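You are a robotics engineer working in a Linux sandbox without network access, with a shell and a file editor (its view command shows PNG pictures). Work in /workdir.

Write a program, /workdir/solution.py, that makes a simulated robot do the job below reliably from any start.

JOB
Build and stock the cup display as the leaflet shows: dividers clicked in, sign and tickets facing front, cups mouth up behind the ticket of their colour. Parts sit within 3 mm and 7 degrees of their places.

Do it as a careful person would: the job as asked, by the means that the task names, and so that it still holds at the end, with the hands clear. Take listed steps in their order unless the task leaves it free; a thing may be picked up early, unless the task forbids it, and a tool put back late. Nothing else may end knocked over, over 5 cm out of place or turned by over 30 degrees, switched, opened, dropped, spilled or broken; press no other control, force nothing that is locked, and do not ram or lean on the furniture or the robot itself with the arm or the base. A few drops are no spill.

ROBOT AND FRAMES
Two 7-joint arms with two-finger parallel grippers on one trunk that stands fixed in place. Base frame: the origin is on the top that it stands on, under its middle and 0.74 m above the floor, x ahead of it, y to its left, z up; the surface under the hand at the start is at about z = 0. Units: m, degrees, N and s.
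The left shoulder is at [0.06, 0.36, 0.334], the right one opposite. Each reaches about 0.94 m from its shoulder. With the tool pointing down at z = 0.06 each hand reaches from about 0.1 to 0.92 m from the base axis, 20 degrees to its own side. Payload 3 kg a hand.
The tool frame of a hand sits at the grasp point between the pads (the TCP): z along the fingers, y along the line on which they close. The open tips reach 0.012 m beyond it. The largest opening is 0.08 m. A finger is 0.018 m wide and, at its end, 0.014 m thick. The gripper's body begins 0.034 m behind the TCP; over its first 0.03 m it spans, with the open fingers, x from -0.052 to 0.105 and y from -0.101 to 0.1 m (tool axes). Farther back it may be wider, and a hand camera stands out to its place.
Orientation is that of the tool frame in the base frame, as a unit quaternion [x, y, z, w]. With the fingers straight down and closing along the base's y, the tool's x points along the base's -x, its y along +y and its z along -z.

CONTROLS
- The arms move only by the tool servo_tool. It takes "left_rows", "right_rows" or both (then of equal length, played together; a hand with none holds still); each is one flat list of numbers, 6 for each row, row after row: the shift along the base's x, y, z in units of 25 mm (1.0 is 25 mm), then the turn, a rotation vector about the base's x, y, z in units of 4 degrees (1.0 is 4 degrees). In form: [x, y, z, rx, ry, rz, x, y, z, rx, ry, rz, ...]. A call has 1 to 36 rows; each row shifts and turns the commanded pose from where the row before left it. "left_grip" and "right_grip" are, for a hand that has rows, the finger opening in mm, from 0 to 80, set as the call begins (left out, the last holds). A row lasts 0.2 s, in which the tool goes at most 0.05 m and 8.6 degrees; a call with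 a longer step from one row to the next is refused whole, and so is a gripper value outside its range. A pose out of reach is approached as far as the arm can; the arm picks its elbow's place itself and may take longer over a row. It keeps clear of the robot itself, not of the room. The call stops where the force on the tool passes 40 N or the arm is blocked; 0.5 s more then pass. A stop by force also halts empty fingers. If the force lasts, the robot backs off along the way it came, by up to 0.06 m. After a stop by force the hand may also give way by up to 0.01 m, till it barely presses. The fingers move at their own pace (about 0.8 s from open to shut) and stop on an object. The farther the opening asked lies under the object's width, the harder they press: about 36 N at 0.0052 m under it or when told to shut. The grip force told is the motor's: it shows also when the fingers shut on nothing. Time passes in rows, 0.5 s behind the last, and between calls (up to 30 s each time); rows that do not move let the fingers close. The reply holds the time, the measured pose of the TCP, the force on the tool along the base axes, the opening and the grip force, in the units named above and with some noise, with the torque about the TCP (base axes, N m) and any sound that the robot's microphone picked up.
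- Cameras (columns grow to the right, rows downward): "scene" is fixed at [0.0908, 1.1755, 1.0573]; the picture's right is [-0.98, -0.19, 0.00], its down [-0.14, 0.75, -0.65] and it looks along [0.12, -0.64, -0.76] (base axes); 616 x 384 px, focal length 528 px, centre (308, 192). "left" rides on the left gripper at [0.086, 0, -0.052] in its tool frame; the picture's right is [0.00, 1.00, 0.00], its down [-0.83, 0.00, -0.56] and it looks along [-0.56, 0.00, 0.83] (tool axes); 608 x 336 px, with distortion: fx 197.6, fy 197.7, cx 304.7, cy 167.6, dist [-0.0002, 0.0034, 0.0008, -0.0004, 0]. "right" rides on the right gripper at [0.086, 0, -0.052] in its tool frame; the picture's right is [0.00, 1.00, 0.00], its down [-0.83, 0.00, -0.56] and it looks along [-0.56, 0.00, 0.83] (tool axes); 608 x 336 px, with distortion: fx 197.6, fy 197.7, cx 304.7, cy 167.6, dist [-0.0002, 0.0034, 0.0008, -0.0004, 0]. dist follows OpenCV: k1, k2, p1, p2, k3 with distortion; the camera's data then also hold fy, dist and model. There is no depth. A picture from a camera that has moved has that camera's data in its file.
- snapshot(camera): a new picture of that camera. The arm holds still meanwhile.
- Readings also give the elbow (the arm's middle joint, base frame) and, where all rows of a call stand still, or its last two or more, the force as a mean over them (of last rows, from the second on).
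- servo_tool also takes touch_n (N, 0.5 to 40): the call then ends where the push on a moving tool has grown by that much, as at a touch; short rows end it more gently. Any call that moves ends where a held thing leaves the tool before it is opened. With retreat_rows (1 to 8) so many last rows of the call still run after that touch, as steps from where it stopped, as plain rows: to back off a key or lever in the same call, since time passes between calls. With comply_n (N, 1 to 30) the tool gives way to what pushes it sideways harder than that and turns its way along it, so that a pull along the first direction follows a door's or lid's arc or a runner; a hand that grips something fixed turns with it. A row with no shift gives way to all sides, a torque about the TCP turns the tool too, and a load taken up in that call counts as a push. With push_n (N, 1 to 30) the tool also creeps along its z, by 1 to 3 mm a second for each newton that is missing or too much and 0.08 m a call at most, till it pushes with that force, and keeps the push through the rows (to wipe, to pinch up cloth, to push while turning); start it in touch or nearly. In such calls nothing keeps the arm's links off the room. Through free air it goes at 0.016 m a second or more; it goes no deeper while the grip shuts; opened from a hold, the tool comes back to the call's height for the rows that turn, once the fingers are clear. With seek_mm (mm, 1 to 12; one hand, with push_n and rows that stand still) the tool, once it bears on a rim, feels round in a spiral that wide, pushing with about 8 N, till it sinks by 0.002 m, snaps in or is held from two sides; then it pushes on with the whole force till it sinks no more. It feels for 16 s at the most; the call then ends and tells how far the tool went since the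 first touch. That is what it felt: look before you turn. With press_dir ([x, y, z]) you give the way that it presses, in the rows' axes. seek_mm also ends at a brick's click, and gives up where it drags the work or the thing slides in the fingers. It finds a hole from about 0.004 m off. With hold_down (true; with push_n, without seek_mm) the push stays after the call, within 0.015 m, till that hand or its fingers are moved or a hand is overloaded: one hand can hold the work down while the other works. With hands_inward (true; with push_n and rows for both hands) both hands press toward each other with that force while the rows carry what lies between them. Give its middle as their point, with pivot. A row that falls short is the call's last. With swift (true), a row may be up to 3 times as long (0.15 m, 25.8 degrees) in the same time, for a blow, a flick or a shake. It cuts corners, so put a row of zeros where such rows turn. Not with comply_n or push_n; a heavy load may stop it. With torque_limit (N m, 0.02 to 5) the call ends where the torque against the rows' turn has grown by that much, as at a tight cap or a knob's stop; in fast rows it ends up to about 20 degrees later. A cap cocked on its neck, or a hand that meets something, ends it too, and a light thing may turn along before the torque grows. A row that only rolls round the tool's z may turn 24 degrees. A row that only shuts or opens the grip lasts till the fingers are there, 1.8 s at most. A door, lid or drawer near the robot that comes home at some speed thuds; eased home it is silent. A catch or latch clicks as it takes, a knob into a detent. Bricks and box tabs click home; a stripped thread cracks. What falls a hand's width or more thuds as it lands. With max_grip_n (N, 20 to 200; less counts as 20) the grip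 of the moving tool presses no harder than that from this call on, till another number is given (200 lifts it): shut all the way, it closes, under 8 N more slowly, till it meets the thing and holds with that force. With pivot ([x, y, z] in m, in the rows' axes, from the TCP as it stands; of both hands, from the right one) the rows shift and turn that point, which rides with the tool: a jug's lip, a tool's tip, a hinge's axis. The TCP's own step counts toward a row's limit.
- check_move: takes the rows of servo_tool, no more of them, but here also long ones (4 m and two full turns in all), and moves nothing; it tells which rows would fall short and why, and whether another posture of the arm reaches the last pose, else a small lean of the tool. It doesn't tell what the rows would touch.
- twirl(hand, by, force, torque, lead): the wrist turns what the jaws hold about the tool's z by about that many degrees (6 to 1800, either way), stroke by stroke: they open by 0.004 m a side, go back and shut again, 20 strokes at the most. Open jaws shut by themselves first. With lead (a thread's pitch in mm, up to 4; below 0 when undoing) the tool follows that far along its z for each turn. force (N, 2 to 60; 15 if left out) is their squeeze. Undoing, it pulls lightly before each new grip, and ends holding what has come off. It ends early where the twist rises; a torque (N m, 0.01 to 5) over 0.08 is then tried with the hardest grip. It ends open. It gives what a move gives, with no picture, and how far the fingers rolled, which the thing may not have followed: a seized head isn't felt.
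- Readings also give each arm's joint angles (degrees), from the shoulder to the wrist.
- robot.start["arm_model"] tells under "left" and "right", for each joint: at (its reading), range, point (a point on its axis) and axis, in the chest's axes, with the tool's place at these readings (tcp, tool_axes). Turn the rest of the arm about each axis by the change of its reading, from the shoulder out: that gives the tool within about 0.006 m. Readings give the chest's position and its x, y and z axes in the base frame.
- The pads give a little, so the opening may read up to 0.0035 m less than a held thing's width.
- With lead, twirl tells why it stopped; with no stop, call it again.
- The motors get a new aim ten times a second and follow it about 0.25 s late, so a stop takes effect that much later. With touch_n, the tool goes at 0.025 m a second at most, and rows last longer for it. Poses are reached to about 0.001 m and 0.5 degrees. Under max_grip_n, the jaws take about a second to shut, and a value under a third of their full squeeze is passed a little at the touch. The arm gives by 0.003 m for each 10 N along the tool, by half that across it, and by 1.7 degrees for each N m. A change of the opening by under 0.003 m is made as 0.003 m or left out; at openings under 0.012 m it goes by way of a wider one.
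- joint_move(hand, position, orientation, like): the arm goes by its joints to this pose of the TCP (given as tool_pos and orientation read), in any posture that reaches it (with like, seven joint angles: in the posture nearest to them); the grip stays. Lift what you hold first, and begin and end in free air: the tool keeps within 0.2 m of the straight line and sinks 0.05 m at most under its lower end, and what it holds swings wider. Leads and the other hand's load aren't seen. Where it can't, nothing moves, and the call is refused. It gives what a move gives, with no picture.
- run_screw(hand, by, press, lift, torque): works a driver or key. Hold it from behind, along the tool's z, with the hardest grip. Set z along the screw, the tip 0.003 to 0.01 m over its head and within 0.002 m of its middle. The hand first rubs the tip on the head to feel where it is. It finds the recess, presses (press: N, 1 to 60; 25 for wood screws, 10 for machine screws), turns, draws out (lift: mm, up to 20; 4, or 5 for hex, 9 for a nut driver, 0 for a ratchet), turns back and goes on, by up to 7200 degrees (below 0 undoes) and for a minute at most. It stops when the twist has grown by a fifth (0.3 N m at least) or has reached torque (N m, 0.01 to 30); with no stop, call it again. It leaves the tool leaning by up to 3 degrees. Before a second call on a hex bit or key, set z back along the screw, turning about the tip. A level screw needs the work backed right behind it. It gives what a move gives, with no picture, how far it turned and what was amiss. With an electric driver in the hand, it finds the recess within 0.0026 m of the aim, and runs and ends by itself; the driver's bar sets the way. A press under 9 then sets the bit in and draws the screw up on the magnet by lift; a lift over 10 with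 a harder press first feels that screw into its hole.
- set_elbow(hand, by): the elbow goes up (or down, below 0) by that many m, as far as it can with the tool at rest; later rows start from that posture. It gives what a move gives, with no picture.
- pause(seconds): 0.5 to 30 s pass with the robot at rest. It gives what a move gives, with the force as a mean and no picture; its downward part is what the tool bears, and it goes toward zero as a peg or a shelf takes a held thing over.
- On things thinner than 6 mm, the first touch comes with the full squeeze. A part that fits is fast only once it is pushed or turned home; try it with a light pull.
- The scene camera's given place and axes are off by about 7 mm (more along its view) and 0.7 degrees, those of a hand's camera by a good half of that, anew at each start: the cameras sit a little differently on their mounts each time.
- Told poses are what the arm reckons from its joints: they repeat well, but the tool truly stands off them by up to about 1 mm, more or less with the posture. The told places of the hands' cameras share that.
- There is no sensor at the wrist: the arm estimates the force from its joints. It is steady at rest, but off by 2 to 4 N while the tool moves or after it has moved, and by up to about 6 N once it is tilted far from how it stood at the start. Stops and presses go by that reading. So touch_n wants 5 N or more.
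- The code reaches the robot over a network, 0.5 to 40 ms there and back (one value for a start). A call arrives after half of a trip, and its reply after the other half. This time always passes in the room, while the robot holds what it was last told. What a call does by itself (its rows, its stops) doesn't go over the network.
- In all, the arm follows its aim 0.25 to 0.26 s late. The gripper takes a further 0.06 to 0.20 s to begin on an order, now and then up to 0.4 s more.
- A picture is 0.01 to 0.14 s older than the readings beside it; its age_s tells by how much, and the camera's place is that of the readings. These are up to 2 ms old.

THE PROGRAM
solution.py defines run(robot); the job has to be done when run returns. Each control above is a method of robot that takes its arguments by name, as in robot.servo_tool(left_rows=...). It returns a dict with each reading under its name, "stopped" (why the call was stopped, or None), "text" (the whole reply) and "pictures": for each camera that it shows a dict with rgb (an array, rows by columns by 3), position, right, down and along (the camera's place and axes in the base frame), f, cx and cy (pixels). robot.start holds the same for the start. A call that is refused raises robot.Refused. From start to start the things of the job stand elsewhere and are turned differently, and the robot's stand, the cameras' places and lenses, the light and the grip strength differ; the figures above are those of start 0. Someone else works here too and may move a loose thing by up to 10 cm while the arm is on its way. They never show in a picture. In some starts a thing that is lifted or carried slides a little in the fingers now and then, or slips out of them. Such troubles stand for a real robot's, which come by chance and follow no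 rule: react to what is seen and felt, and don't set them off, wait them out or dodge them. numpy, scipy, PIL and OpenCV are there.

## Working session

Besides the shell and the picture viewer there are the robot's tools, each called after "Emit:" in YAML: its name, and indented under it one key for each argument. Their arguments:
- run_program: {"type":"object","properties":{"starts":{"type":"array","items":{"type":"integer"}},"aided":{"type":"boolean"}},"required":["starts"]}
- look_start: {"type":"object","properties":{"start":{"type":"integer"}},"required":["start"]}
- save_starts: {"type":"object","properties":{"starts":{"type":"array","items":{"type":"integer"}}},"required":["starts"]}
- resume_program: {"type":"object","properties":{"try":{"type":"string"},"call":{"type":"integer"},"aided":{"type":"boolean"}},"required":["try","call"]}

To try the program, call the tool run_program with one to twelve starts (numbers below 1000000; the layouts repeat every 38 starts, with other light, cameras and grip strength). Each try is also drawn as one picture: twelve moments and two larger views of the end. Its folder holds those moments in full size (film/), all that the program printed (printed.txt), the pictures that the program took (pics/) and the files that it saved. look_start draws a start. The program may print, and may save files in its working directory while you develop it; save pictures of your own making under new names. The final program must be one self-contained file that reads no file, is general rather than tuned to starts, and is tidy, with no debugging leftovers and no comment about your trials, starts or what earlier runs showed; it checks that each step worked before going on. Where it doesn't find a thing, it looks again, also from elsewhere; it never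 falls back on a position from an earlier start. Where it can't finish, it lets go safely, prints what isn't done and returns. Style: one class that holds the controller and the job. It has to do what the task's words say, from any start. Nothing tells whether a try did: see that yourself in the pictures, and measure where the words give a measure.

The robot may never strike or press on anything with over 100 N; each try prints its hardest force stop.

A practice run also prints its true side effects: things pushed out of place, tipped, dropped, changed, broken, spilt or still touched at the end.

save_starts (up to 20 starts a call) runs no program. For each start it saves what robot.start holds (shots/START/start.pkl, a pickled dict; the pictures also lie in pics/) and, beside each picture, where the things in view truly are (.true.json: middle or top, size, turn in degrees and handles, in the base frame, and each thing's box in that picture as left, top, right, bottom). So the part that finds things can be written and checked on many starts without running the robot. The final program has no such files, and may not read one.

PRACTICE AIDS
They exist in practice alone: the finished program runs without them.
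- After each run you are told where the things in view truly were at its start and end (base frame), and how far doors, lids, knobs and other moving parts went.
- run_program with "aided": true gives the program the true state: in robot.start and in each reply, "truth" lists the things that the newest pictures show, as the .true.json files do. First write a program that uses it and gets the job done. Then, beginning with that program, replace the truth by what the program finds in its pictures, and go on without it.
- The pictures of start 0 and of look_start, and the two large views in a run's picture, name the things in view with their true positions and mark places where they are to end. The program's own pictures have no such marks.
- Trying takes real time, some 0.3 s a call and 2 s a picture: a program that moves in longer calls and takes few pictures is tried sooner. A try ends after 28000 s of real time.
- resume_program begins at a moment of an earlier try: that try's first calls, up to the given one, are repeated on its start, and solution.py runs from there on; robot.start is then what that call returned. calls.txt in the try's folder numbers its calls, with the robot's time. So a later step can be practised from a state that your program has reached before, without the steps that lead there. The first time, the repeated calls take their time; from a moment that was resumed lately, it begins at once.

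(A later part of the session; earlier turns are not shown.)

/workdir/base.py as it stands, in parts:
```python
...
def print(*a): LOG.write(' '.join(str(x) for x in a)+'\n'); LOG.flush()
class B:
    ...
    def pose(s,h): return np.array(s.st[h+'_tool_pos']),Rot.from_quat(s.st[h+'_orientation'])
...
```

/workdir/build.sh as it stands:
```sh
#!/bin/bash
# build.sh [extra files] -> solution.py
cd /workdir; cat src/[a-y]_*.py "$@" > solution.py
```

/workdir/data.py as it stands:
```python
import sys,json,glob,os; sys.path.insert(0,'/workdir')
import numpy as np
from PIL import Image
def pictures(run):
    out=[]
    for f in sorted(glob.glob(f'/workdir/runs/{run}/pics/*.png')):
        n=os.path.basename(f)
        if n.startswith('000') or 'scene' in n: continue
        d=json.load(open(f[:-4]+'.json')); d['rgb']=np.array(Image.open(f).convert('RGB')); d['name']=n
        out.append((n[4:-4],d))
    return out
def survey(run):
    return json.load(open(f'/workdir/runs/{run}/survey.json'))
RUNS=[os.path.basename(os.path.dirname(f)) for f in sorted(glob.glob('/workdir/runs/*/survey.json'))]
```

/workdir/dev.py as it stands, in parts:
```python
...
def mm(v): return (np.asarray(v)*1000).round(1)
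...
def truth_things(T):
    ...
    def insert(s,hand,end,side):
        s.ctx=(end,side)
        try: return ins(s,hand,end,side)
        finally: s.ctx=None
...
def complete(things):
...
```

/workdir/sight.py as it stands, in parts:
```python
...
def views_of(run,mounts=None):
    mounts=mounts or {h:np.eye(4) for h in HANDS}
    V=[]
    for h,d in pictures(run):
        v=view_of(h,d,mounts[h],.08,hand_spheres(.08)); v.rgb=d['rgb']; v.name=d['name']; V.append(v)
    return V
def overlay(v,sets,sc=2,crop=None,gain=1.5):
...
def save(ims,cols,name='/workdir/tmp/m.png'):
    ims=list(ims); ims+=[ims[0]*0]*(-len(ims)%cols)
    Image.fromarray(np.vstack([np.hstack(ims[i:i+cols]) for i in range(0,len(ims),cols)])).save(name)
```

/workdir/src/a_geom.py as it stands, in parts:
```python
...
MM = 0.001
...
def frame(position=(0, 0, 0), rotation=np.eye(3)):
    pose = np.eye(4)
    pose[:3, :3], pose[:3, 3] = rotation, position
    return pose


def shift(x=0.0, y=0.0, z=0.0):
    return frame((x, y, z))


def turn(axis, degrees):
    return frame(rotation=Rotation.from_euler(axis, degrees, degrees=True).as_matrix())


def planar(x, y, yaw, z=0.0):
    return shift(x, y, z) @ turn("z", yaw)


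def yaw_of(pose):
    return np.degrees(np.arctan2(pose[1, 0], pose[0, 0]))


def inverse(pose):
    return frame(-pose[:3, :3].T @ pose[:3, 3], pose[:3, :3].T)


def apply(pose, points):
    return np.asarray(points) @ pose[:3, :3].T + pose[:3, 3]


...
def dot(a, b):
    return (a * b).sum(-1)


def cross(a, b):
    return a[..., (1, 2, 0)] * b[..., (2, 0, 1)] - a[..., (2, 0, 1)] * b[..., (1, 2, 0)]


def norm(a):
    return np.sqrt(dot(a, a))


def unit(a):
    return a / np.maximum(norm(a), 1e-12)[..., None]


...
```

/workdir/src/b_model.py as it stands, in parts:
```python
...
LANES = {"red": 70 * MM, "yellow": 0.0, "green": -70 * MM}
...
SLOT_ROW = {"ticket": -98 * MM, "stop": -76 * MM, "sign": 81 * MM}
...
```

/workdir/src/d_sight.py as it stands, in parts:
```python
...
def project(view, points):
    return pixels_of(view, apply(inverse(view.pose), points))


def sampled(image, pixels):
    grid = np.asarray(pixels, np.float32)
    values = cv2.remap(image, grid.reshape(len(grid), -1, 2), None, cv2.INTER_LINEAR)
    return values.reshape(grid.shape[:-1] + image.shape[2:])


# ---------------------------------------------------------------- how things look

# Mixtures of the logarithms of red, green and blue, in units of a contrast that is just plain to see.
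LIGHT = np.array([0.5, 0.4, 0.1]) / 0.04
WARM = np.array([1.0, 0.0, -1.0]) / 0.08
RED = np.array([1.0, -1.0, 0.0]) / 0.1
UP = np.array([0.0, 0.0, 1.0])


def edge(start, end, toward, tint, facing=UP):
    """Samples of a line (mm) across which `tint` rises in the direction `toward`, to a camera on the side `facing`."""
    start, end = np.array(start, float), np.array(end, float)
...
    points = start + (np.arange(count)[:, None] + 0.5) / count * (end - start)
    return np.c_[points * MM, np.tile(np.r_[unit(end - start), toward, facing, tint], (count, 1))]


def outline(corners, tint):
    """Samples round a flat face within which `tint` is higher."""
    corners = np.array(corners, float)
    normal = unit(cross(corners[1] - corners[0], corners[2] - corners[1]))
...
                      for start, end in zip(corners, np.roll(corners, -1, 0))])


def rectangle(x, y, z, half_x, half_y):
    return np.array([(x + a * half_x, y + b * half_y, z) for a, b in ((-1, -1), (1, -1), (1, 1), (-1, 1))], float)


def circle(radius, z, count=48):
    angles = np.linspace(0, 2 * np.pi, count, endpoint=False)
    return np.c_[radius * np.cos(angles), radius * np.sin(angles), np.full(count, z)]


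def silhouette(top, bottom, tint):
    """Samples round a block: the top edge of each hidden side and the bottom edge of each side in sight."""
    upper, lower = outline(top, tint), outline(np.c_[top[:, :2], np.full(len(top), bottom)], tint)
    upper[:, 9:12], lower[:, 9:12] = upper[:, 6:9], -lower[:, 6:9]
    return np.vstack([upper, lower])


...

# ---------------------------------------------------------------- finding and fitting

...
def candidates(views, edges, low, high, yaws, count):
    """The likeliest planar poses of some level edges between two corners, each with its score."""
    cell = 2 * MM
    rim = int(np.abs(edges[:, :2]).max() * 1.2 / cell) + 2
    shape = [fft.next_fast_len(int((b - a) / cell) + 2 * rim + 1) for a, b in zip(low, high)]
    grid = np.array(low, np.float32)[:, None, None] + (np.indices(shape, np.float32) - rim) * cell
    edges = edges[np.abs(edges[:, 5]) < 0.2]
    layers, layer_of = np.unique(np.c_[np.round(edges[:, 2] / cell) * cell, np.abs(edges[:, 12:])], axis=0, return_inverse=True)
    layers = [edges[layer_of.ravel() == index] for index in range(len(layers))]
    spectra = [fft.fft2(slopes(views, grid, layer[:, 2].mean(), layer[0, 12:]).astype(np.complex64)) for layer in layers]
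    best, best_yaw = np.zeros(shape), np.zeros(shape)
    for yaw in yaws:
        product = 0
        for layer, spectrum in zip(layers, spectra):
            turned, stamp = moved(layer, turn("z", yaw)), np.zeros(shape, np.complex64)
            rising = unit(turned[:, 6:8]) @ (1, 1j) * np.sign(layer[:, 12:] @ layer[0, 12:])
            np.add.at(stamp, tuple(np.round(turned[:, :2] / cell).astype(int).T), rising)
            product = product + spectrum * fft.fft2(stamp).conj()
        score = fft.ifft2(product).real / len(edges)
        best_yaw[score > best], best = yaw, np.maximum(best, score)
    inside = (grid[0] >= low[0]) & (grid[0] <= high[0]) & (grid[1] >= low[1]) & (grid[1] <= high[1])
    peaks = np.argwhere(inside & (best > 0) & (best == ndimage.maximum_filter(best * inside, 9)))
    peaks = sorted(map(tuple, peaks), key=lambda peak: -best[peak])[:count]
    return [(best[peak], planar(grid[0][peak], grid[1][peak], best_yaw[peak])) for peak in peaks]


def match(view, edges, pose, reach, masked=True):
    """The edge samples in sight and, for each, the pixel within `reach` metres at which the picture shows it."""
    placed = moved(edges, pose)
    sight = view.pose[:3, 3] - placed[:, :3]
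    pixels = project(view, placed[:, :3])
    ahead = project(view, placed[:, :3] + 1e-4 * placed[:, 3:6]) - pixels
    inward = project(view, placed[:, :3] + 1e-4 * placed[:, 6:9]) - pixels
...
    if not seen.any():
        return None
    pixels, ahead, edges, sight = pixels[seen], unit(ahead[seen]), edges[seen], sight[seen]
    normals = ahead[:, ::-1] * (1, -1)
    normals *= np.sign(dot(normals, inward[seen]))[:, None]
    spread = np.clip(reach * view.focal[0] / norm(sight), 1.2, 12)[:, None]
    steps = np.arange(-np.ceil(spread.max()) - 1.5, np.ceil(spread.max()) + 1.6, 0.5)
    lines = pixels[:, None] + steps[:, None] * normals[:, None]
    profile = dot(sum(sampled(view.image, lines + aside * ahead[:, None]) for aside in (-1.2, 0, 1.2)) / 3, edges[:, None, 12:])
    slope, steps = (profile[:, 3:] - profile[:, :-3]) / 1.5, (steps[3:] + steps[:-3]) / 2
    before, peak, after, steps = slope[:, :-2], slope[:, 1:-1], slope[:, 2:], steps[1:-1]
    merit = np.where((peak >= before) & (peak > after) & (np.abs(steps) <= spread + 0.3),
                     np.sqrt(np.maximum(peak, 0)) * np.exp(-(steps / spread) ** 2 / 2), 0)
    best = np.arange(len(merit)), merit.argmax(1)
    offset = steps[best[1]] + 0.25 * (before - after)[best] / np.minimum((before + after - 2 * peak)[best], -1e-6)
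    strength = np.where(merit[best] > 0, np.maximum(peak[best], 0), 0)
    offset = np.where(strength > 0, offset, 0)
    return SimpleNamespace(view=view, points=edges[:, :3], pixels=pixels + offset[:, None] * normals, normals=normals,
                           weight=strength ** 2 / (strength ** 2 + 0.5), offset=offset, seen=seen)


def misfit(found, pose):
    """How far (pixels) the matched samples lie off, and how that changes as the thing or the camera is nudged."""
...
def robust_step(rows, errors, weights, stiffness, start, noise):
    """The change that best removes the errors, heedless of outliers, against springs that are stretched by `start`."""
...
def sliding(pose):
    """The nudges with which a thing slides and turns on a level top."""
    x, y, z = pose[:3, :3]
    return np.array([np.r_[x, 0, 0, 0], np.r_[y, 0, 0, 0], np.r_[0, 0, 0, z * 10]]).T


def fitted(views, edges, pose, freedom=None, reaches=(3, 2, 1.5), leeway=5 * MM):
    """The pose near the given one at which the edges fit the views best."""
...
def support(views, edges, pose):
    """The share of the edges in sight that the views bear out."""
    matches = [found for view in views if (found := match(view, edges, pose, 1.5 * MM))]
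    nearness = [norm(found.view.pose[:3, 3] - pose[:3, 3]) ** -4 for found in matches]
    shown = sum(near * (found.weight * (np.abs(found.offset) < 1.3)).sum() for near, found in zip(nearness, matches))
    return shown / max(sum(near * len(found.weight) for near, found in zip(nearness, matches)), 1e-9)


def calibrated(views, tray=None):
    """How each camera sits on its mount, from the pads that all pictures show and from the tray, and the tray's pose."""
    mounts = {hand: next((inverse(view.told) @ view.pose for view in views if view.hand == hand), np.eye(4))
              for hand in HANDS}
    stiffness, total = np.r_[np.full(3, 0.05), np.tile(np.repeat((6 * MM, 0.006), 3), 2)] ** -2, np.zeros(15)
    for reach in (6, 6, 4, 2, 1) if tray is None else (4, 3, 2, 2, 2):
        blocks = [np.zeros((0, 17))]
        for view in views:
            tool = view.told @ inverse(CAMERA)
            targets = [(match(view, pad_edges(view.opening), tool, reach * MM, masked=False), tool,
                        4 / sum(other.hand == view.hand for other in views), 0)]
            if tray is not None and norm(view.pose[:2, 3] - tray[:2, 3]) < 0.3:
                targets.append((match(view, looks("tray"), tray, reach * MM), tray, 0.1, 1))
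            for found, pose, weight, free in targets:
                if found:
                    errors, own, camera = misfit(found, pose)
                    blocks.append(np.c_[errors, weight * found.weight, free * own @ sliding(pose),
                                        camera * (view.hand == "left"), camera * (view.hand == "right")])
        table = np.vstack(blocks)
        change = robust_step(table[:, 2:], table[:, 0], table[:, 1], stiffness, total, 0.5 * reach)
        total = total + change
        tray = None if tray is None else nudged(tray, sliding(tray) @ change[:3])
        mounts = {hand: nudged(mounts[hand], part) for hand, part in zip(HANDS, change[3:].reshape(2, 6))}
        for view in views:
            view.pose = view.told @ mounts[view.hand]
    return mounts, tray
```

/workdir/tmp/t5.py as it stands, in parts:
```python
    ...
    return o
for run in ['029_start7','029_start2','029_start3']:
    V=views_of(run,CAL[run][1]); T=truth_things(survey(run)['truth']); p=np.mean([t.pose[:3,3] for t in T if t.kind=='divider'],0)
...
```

View /workdir/tmp/m.png

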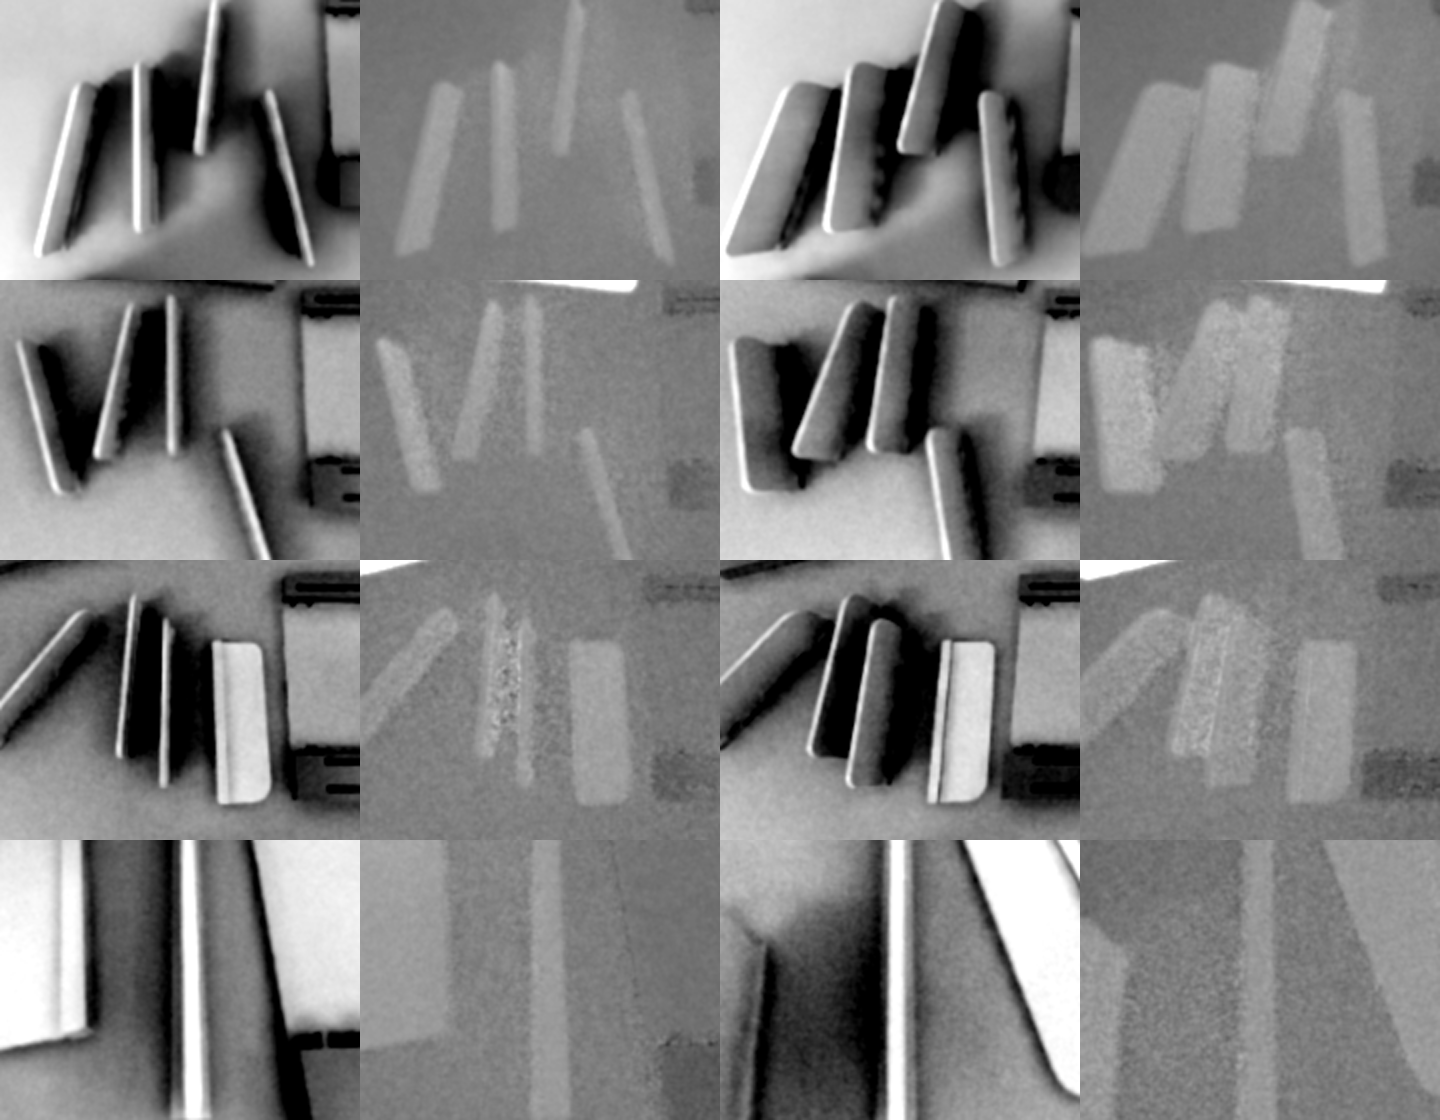

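```bash
cd /workdir && python3 - <<'E'
s=open('/workdir/src/d_sight.py').read()
a=s.index("# ---------------------------------------------------------------- how things look"); b=s.index("# ---------------------------------------------------------------- finding and fitting")
s=s[:a]+'''# ---------------------------------------------------------------- how things look

# Mixtures of the logarithms of red, green and blue, in units of a contrast that is just plain to see.
LIGHT = np.array([0.5, 0.4, 0.1]) / 0.04
WARM = np.array([1.0, 0.0, -1.0]) / 0.06
RED = np.array([1.0, -1.0, 0.0]) / 0.1
TINTS = {"red": RED, "yellow": np.array([0.3, 0.7, -1.0]) / 0.1, "green": -RED * 2}
X, Y, UP = np.eye(3)
# The parts of a row that describes one sample of an edge.
POINT, TANGENT, TOWARD, FACING, ALSO_FACING, TINT = (slice(first, first + 3) for first in range(0, 18, 3))


def edge(start, end, toward, tint, facing=UP, also_facing=None):
    """Samples of a line (mm) across which `tint` rises in the direction `toward`, to a camera on the side `facing`."""
    start, end = np.array(start, float), np.array(end, float)
    count = max(int(min(norm(end - start) / 2, 1.6 * norm(end - start) ** 0.5)), 1)
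    points = start + (np.arange(count)[:, None] + 0.5) / count * (end - start)
    rest = np.r_[unit(end - start), toward, facing, facing if also_facing is None else also_facing, tint]
    return np.c_[points * MM, np.tile(rest, (count, 1))]


def outline(corners, tint):
    """Samples round a flat face within which `tint` is higher."""
    normal = unit(cross(corners[1] - corners[0], corners[2] - corners[1]))
    return np.vstack([edge(start, end, cross(normal, unit(end - start)), tint, normal)
                      for start, end in zip(corners, np.roll(corners, -1, 0))])


def rectangle(x, y, z, half_x, half_y):
    return np.array([(x + a * half_x, y + b * half_y, z) for a, b in ((-1, -1), (1, -1), (1, 1), (-1, 1))], float)


def circle(radius, z):
    angles = np.linspace(0, 2 * np.pi, 48, endpoint=False)
    return np.c_[radius * np.cos(angles), radius * np.sin(angles), np.full(len(angles), z)]


def silhouette(centre, half, tint, directions=(0, 1, 2)):
    """Samples of a block's edges along some of its axes, each to be seen where just one of its two faces is."""
    lines = []
    for axis, one, two, side in itertools.product(directions, (1, -1), (1, -1), (1, -1)):
        along, first, second = np.roll(np.eye(3), -axis, 0) * np.array([[1], [one], [two]])
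        middle = centre + (first + second) * half
        lines.append(edge(middle - along * half, middle + along * half, -first - second, tint, side * first, -side * second))
    return np.vstack(lines)


def pad_edges(opening):
    """The edges of the dark finger pads, in the tool frame."""
    inner = opening / 2 / MM
    return np.vstack([line for side in (1, -1) for line in (
        edge((9, side * (inner + 9.05), -4), (9, side * (inner + 9.05), 8), side * Y, LIGHT / 4, X),
        edge((9, side * (inner + 1), 9.6), (9, side * (inner + 8), 9.6), UP, LIGHT / 4, X))])


def moved(edges, pose):
    turned = edges[:, 3:15].reshape(-1, 3) @ pose[:3, :3].T
    return np.c_[apply(pose, edges[:, POINT]), turned.reshape(-1, 12), edges[:, TINT]]


@functools.cache
def looks(kind, lying=False):
    """The edges by which a thing is known, in its own frame. The first group serves to search for it."""
    if kind == "tray":
        slots = [rectangle(SLOT_ROW[card] / MM, lane / MM, 18.3, 2.3, 25.8)
                 for card in ("stop", "ticket") for lane in LANES.values()]
        slots.append(rectangle(SLOT_ROW["sign"] / MM, 0, 18.3, 2, 110.2))
        return [np.vstack([outline(slot, -LIGHT / 2) for slot in slots])]
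    if kind == "cup":
        return [np.vstack([outline(circle(29.6, 29.5), LIGHT), outline(circle(25.7, 29.5), -LIGHT)])]
    if kind == "divider" and lying:
        corners = [(70, 6, -23), (-70, 6, -23), (-70, 2, 15), (-67.5, 2, 20.5), (-62, 2, 23),
                   (62, 2, 23), (67.5, 2, 20.5), (70, 2, 15)]
        return [np.vstack([edge(start, end, cross(Y, unit(np.subtract(end, start))), LIGHT, Y)
                           for start, end in zip(corners, corners[1:] + corners[:1])]),
                edge((-68, 6, -16), (68, 6, -16), -UP, LIGHT, Y)]
    if kind == "divider":
        return [np.vstack([edge((-64, 2.2 * side, 23), (64, 2.2 * side, 23), -side * Y, LIGHT) for side in (1, -1)]),
                silhouette((0, 0, 0), (70, 2, 15), 3 * WARM, [2]), silhouette((0, 0, -19), (70, 6, 4), 3 * WARM, [1])]
    if kind == "sign":
        return [np.vstack([edge((-108, 2, 75), (108, 2, 75), Y - UP, RED, Y), edge((-108, 2, 0), (108, 2, 0), UP - Y, RED, Y)]),
                *(edge((110 * side, 2, 3), (110 * side, 2, 72), -side * X, RED, Y) for side in (1, -1))]
    if kind == "leaflet":
        return [edge((-205, 0, -148), (205, 0, -148), UP, WARM, Y),
                *(edge((210 * side, 0, -145), (210 * side, 0, 145), -side * X, WARM, Y) for side in (1, -1))]
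    half = {"rack": (104, 42, 9), "holder": (121, 25, 9)}[kind]
    return [outline(rectangle(0, 0, 12, *half[:2]), WARM / 2), silhouette((0, 0, 9), half, WARM)]


def edges_of(kind, lying=False):
    groups = looks(kind, lying)
    return groups[-1] if kind in ("rack", "holder") else np.vstack(groups)


'''+s[b:]
for o,n in (("edges[:, :2]).max()","edges[:, :2]).max()"),("np.abs(edges[:, 12:])","np.abs(edges[:, TINT])"),("layer[0, 12:]","layer[0, TINT]"),("layer[:, 12:]","layer[:, TINT]"),("edges[:, None, 12:]","edges[:, None, TINT]"),
 ("placed[:, :3]","placed[:, POINT]"),("placed[:, 3:6]","placed[:, TANGENT]"),("placed[:, 6:9]","placed[:, TOWARD]"),("points=edges[:, :3]","points=edges[:, POINT]"),
 ("    seen = (sampled(view.free | (not masked), pixels) > 0) & (dot(placed[:, 9:12], unit(sight)) > 0.03)","    seen = np.minimum(dot(placed[:, FACING], sight), dot(placed[:, ALSO_FACING], sight)) > 0\n    seen &= (sampled(view.free | (not masked), pixels) > 0) & (norm(ahead) > 3e-5 * view.focal[0] / norm(sight))"),
 ('looks("tray")','edges_of("tray")')):
    assert o in s,o; s=s.replace(o,n)
open('/workdir/src/d_sight.py','w').write(s)
E
./build.sh dev.py; cat >> sight.py <<'E'
import pickle
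def cal(run):
    V=views_of(run); calibrated(V); e=edges_of('tray')
    c=candidates(V,e,(.1,-.6),(.6,.8),np.arange(-20,21,2),1); M,tray=calibrated(V,fitted(V,e,c[0][1])); return V,M,tray
def line_offsets(samples):
    "samples: (view, edges, pose); mean outward offset in mm of each model line"
    acc={}
    for v,e,p in samples:
        m=match(v,e,p,.003)
        if not m: continue
        err,own,_=misfit(m,p); E=e[m.seen]
        for r,er,o,w in zip(E,err,own,m.weight):
            t=r[TANGENT]; key=tuple(((r[POINT]-t*dot(r[POINT],t))*1000).round(0)+0.)+tuple(np.abs(t).round(0))
            acc.setdefault(key,[]).append(np.r_[er,w,o[:3]])
    for k,a in sorted(acc.items()):
        a=np.array(a)
        if len(a)>20: print([int(x) for x in k],len(a),'w%.2f'%a[:,1].mean(),mm(robust_step(a[:,2:],a[:,0],a[:,1]/len(a)*30,np.full(3,.003**-2),np.zeros(3),1.)))
E
cat > tmp/t6.py <<'E'
import sys; sys.path.insert(0,'/workdir')
from sight import *
SM={k:[] for k in ('rack','holder','sign','divider','lying')}; ims=[]
for run in RUNS:
    V,M,tray=cal(run); T=complete(truth_things(survey(run)['truth'])); o=[]
    for t in T:
        if t.kind in SM:
            ly=t.pose[2,2]<.5; e=edges_of(t.kind,ly); fr=sliding(t.pose)
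            if t.kind=='sign': fr=np.c_[fr,[0,0,0,10,0,0]]
            P=[t.pose]+([turn('z',0)@frame(t.pose[:3,3])@turn('z',180)@frame(-t.pose[:3,3])@t.pose] if ly else [])
            P=[fitted(V,e,p,fr) for p in P]; sup=[support(V,e,p) for p in P]; p=P[np.argmax(sup)]
            d=inverse(t.pose)@p; o.append(f"{t.kind[0]}{'L'*int(ly)} {mm(d[:2,3])} {yaw_of(d):.1f} s"+'/'.join('%.2f'%x for x in sup))
            SM['lying' if ly else t.kind]+=[(v,e,p) for v in V if norm(v.pose[:2,3]-p[:2,3])<.3]
            if ly: ims.append(overlay(min(V,key=lambda v:norm(v.pose[:3,3]-p[:3,3])),[(e,p)],4,(130,130)))
    print(run[4:],' | '.join(o))
for k,v in SM.items(): print(k); line_offsets(v)
save(ims,2)
E
OMP_NUM_THREADS=1 python3 tmp/t6.py
```

```text
start1 s [ 1.2 -1.2] 0.1 s0.69 | d [0.7 1.4] 0.2 s0.73 | d [-0.   1.7] 0.2 s0.73 | dL [0.1 0.1] 0.0 s0.74/0.36 | r [ 1.3 -0.7] 0.0 s0.83 | h [ 1.9 -4. ] -0.2 s0.68
start11 s [ 1.2 -2.1] -0.0 s0.78 | d [0.5 0. ] 0.1 s0.72 | d [-0.4  0.2] -0.3 s0.70 | d [-0.5 -0.5] 0.2 s0.72 | d [ 0.1 -0.6] -0.7 s0.69 | r [-0.8 -0.6] -0.4 s0.73 | h [-0.2 -3.2] 0.2 s0.73
start2 s [ 0.5 -1.4] 0.2 s0.84 | d [-0.8 -0.8] -0.0 s0.70 | d [-0.5 -0.6] -0.1 s0.73 | d [-2.  -1.3] -0.3 s0.73 | r [-1.2 -0.1] -0.3 s0.88 | h [-0.9 -1.9] 0.2 s0.72
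start3 s [ 0.3 -1.5] 0.3 s0.73 | dL [0.4 0.1] -0.0 s0.77/0.32 | d [ 0.9 -1.5] 0.5 s0.73 | d [ 0.6 -0.8] -0.3 s0.75 | r [-1.5 -1.4] 0.4 s0.80 | h [-0.8 -2.7] 0.5 s0.70
start7 s [ 2.  -2.5] -0.0 s0.71 | d [ 0.7 -0.2] 0.3 s0.67 | d [0.5 0.3] 0.1 s0.72 | d [-0.2 -0.2] 0.3 s0.78 | d [-0.4  0.5] -0.1 s0.71 | r [-0.4 -0.3] -0.2 s0.82 | h [ 0.7 -3.6] -0.0 s0.63
start8 s [ 1.5 -1.1] 0.0 s0.61 | d [-0.3  0.8] 0.1 s0.73 | d [-0.8  0.6] -0.5 s0.71 | d [-1.5  0.4] -0.0 s0.73 | r [-0.1  0.7] 0.3 s0.83 | h [ 2.1 -2.5] -0.1 s0.67
rack
[-104, -42, 0, 0, 0, 1] 78 w0.92 [ 0.9  0.2 -0.1]
[-104, 0, 0, 0, 1, 0] 54 w0.91 [-0.9  0.   0.1]
[-104, 0, 18, 0, 1, 0] 275 w0.74 [-0.5  0.  -1. ]
[-104, 42, 0, 0, 0, 1] 43 w0.88 [0.2 0.  0.1]
[0, -42, 0, 1, 0, 0] 483 w0.90 [-0.   0.2  0.9]
[0, -42, 18, 1, 0, 0] 375 w0.72 [-0.  -0.7 -0.8]
[0, 42, 0, 1, 0, 0] 204 w0.91 [-0.   0.   1.1]
[0, 42, 18, 1, 0, 0] 478 w0.86 [ 0.   0.3 -0.9]
[104, -42, 0, 0, 0, 1] 121 w0.90 [0.3 0.4 0. ]
[104, 0, 0, 0, 1, 0] 344 w0.91 [ 0.2 -0.   0.6]
[104, 0, 18, 0, 1, 0] 237 w0.85 [ 1.5  0.  -2. ]
[104, 42, 0, 0, 0, 1] 72 w0.91 [0.2 0.1 0. ]
holder
[-121, -25, 0, 0, 0, 1] 41 w0.77 [-0.5  1.2  0. ]
[-121, 0, 0, 0, 1, 0] 132 w0.84 [-1.   0.   0.6]
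[-121, 0, 18, 0, 1, 0] 178 w0.74 [-1.8 -0.   0.2]
[-121, 25, 0, 0, 0, 1] 84 w0.90 [-0.6 -0.2 -0. ]
[0, -25, 18, 1, 0, 0] 535 w0.45 [ 0.   0.8 -0.3]
[0, 25, 0, 1, 0, 0] 465 w0.92 [0.  0.3 2.4]
[0, 25, 18, 1, 0, 0] 120 w0.93 [-0.   0.6 -0.1]
[121, -25, 0, 0, 0, 1] 24 w0.88 [-0.1 -0.1  0. ]
[121, 0, 0, 0, 1, 0] 44 w0.92 [ 0.6 -0.  -0.1]
[121, 0, 18, 0, 1, 0] 187 w0.79 [ 0.8  0.  -1.5]
[121, 25, 0, 0, 0, 1] 72 w0.91 [-0.3  0.8 -0. ]
sign
[-110, 2, 0, 0, 0, 1] 214 w0.86 [0.1 0.  0. ]
[0, 2, 0, 1, 0, 0] 372 w0.83 [0.  1.1 2.7]
[0, 2, 75, 1, 0, 0] 362 w0.84 [ 0.  -0.1 -0.3]
[110, 2, 0, 0, 0, 1] 207 w0.68 [-2.3  1.1  0. ]
divider
[-70, -2, 0, 0, 0, 1] 376 w0.53 [ 0.   0.1 -0. ]
[-70, 0, -23, 0, 1, 0] 125 w0.40 [ 0.6 -0.   0.2]
[-70, 0, -15, 0, 1, 0] 356 w0.41 [-0.2 -0.   0.3]
[-70, 2, 0, 0, 0, 1] 286 w0.54 [0.2 0.  0. ]
[0, -2, 23, 1, 0, 0] 1993 w0.95 [-0.  -0.4  0.2]
[0, 2, 23, 1, 0, 0] 1991 w0.94 [-0.   0.2 -0.1]
[70, -2, 0, 0, 0, 1] 620 w0.54 [-0.5 -0.4 -0. ]
[70, 0, -23, 0, 1, 0] 189 w0.54 [-0.1 -0.   0.8]
[70, 0, -15, 0, 1, 0] 430 w0.43 [ 0.3  0.  -0. ]
[70, 2, 0, 0, 0, 1] 253 w0.59 [ 0.1  0.5 -0. ]
lying
[-70, 4, 0, 0, 0, 1] 153 w0.92 [ 0.  -0.5 -0.1]
[-64, 2, 29, 0, 0, 1] 51 w0.77 [ 1.9  1.  -0.9]
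[-19, 2, 42, 1, 0, 0] 51 w0.81 [ 0.8  0.9 -1.9]
[0, 2, 23, 1, 0, 0] 321 w0.97 [-0.   0.9  0. ]
[0, 6, -23, 1, 0, 0] 332 w0.96 [-0.  -0.5 -0.4]
[0, 6, -16, 1, 0, 0] 333 w0.62 [0.  0.4 0.6]
[19, 2, 42, 1, 0, 0] 51 w0.98 [-0.2  0.9 -0.3]
[64, 2, 29, 0, 0, 1] 51 w0.97 [-0.3  0.8 -0.2]
[70, 4, 0, 0, 0, 1] 153 w0.97 [-0.1 -0.9 -0.1]
```

View /workdir/tmp/m.png

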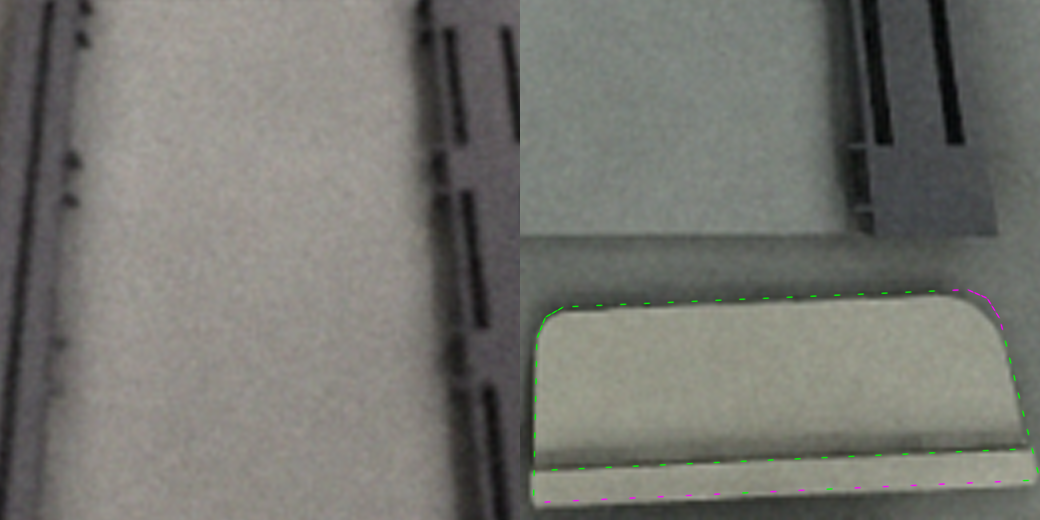

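```bash
cd /workdir && cat > tmp/t7.py <<'E'
import sys; sys.path.insert(0,'/workdir')
from sight import *
def rectify(v,pose,hx,hy,sc=2):
    b,a=np.meshgrid(np.arange(hy,-hy,-1/sc),np.arange(-hx,hx,1/sc),indexing='ij')
    im=sampled(v.rgb.astype(np.float32),project(v,apply(pose,np.dstack([a,b,0*a])*MM))); return np.clip(255*(im/np.percentile(im,98)*.9),0,255).astype(np.uint8)
ims=[]
for run in ['029_start1','029_start3','029_start11']:
    V,M,tray=cal(run); T=[t for t in truth_things(survey(run)['truth']) if t.kind=='divider'][:3]
    for t in T:
        if t.pose[2,2]<.5: v=min(V,key=lambda v:norm(v.pose[:3,3]-t.pose[:3,3]-(0,0,.2))); P=planar(*t.pose[:2,3],yaw_of(t.pose)%180-180*(yaw_of(t.pose)%180>90),.006)
        else: v=min(V,key=lambda v:norm(v.pose[:2,3]-t.pose[:2,3]+(0,.22))); P=t.pose@turn('x',90)
        im=rectify(v,P,90,40,2.5).copy(); cv2.putText(im,f'{run[9:]} {t.raw} right=+x:{P[0,0]>0}',(5,15),0,.5,(255,0,0)); ims.append(im)
save(ims,3)
V,M,tray=cal('029_start3'); v=[v for v in V if v.name.startswith('005')][0]
E
python3 tmp/t7.py; ls runs/005_start19/pics/*.png runs/012_start6/pics/*.png | head -0; python3 - <<'E'
from PIL import Image
import numpy as np,cv2
a=np.array(Image.open('/workdir/tmp/m.png')); b=np.array(Image.open('/workdir/runs/029_start3/pics/021_left.png').convert('RGB'))[::-1,::-1][0:150,260:560]
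b=cv2.resize(np.clip(b*2.,0,255).astype(np.uint8),(1350,675),interpolation=cv2.INTER_CUBIC); Image.fromarray(np.vstack([a,b[:400]])).save('/workdir/tmp/m.png')
E
```

```text
/workdir/tmp/t7.py:5: RuntimeWarning: invalid value encountered in divide
  im=sampled(v.rgb.astype(np.float32),project(v,apply(pose,np.dstack([a,b,0*a])*MM))); return np.clip(255*(im/np.percentile(im,98)*.9),0,255).astype(np.uint8)
/workdir/tmp/t7.py:5: RuntimeWarning: invalid value encountered in cast
  im=sampled(v.rgb.astype(np.float32),project(v,apply(pose,np.dstack([a,b,0*a])*MM))); return np.clip(255*(im/np.percentile(im,98)*.9),0,255).astype(np.uint8)
```

View /workdir/tmp/m.png

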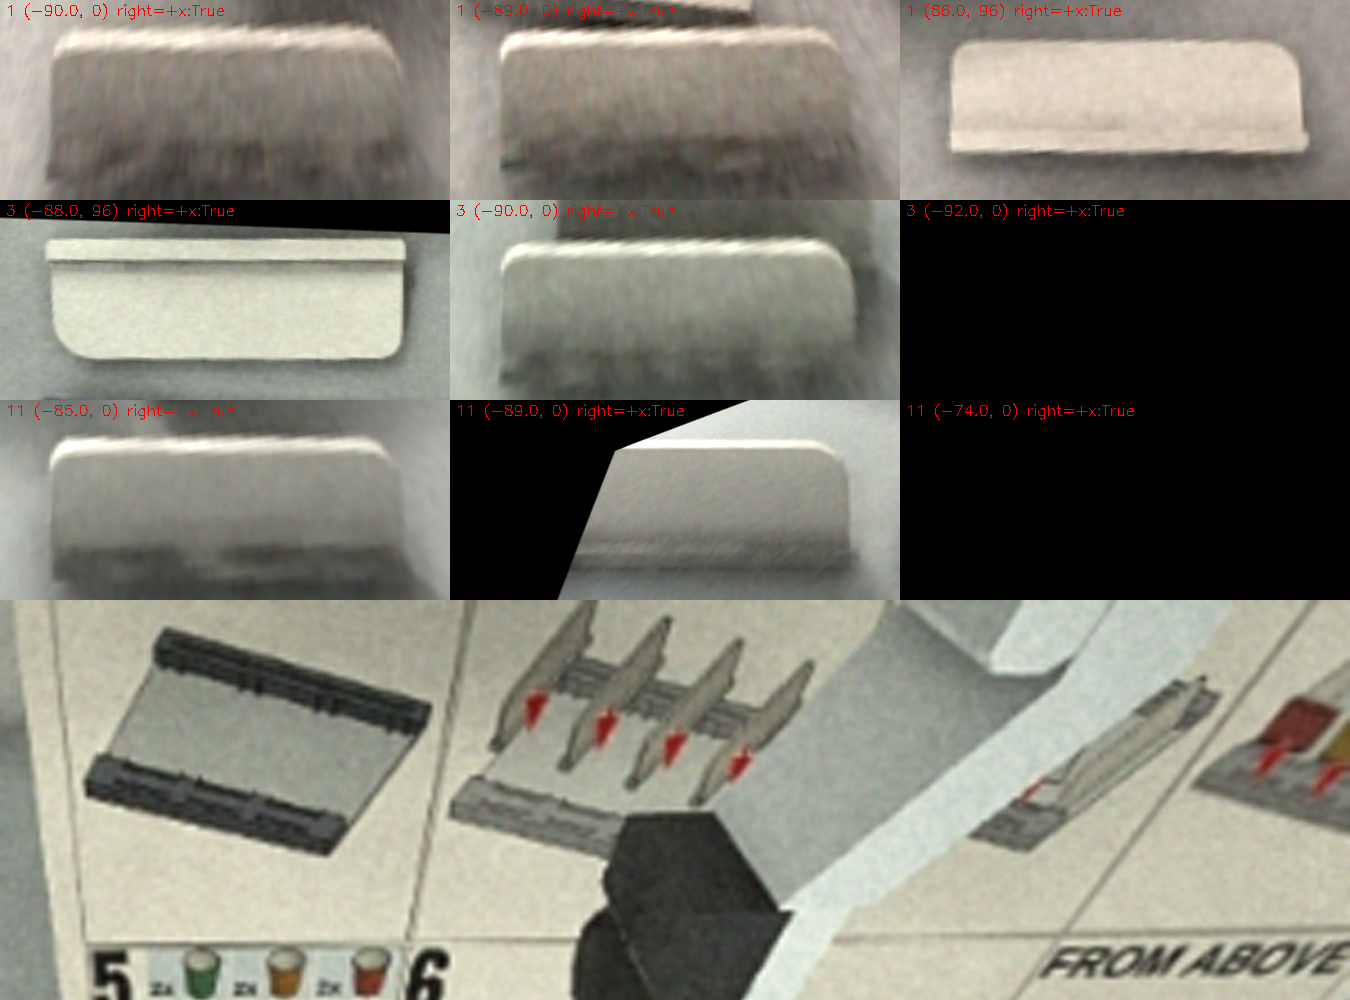

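```bash
cd /workdir && cat > tmp/t8.py <<'E'
import sys; sys.path.insert(0,'/workdir')
from sight import *
ims=[]
for run in RUNS:
    V,M,tray=cal(run)
    e=edge((-205,0,8),(205,0,8),-Y,WARM)
    e=np.vstack([e]+[edge((210*s,-3,10),(210*s,-40,10),-s*X,WARM) for s in (1,-1)])
    c=candidates(V,e,(.4,-.7),(.7,.8),np.arange(60,121,1.5),3)
    print(run,mm(tray[1,3]),[(round(float(a),2),mm(p[:2,3]).tolist(),round(yaw_of(p))) for a,p in c])
    if run in('029_start3',):
        P=c[0][1]@shift(z=.008)@turn('x',36)@shift(z=.148)
        for v in V:
            if v.name[:3] in ('021','023','045','012'):
                b,a=np.meshgrid(np.arange(200,-170,-.8),np.arange(240,-240,-.8),indexing='ij')
                im=np.clip(sampled(v.rgb.astype(np.float32),project(v,apply(P,np.dstack([a,0*a,b])*MM)))*2,0,255).astype(np.uint8).copy()
                cv2.rectangle(im,(int(30/.8),int(52/.8)),(int(450/.8),int(348/.8)),(255,0,0)); ims.append(im)
save(ims,2)
E
python3 tmp/t8.py
```

```text
029_start1 331.3 [(0.46, [422.0, 540.0], 102), (0.36, [412.0, 594.0], 102), (0.36, [402.0, 636.0], 102)]
029_start11 229.9 [(0.48, [446.0, 566.0], 98), (0.45, [468.0, 400.0], 98), (0.35, [452.0, 520.0], 98)]
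029_start2 329.0 [(0.49, [420.0, 684.0], 82), (0.46, [400.0, 516.0], 84), (0.37, [404.0, 554.0], 84)]
029_start3 128.7 [(0.48, [406.0, 504.0], 106), (0.46, [454.0, 342.0], 106), (0.34, [412.0, 484.0], 106)]
029_start7 30.3 [(0.49, [454.0, 312.0], 82), (0.46, [432.0, 144.0], 82), (0.35, [444.0, 238.0], 82)]
029_start8 430.4 [(0.46, [412.0, 642.0], 102), (0.36, [402.0, 684.0], 102), (0.36, [406.0, 664.0], 102)]
```

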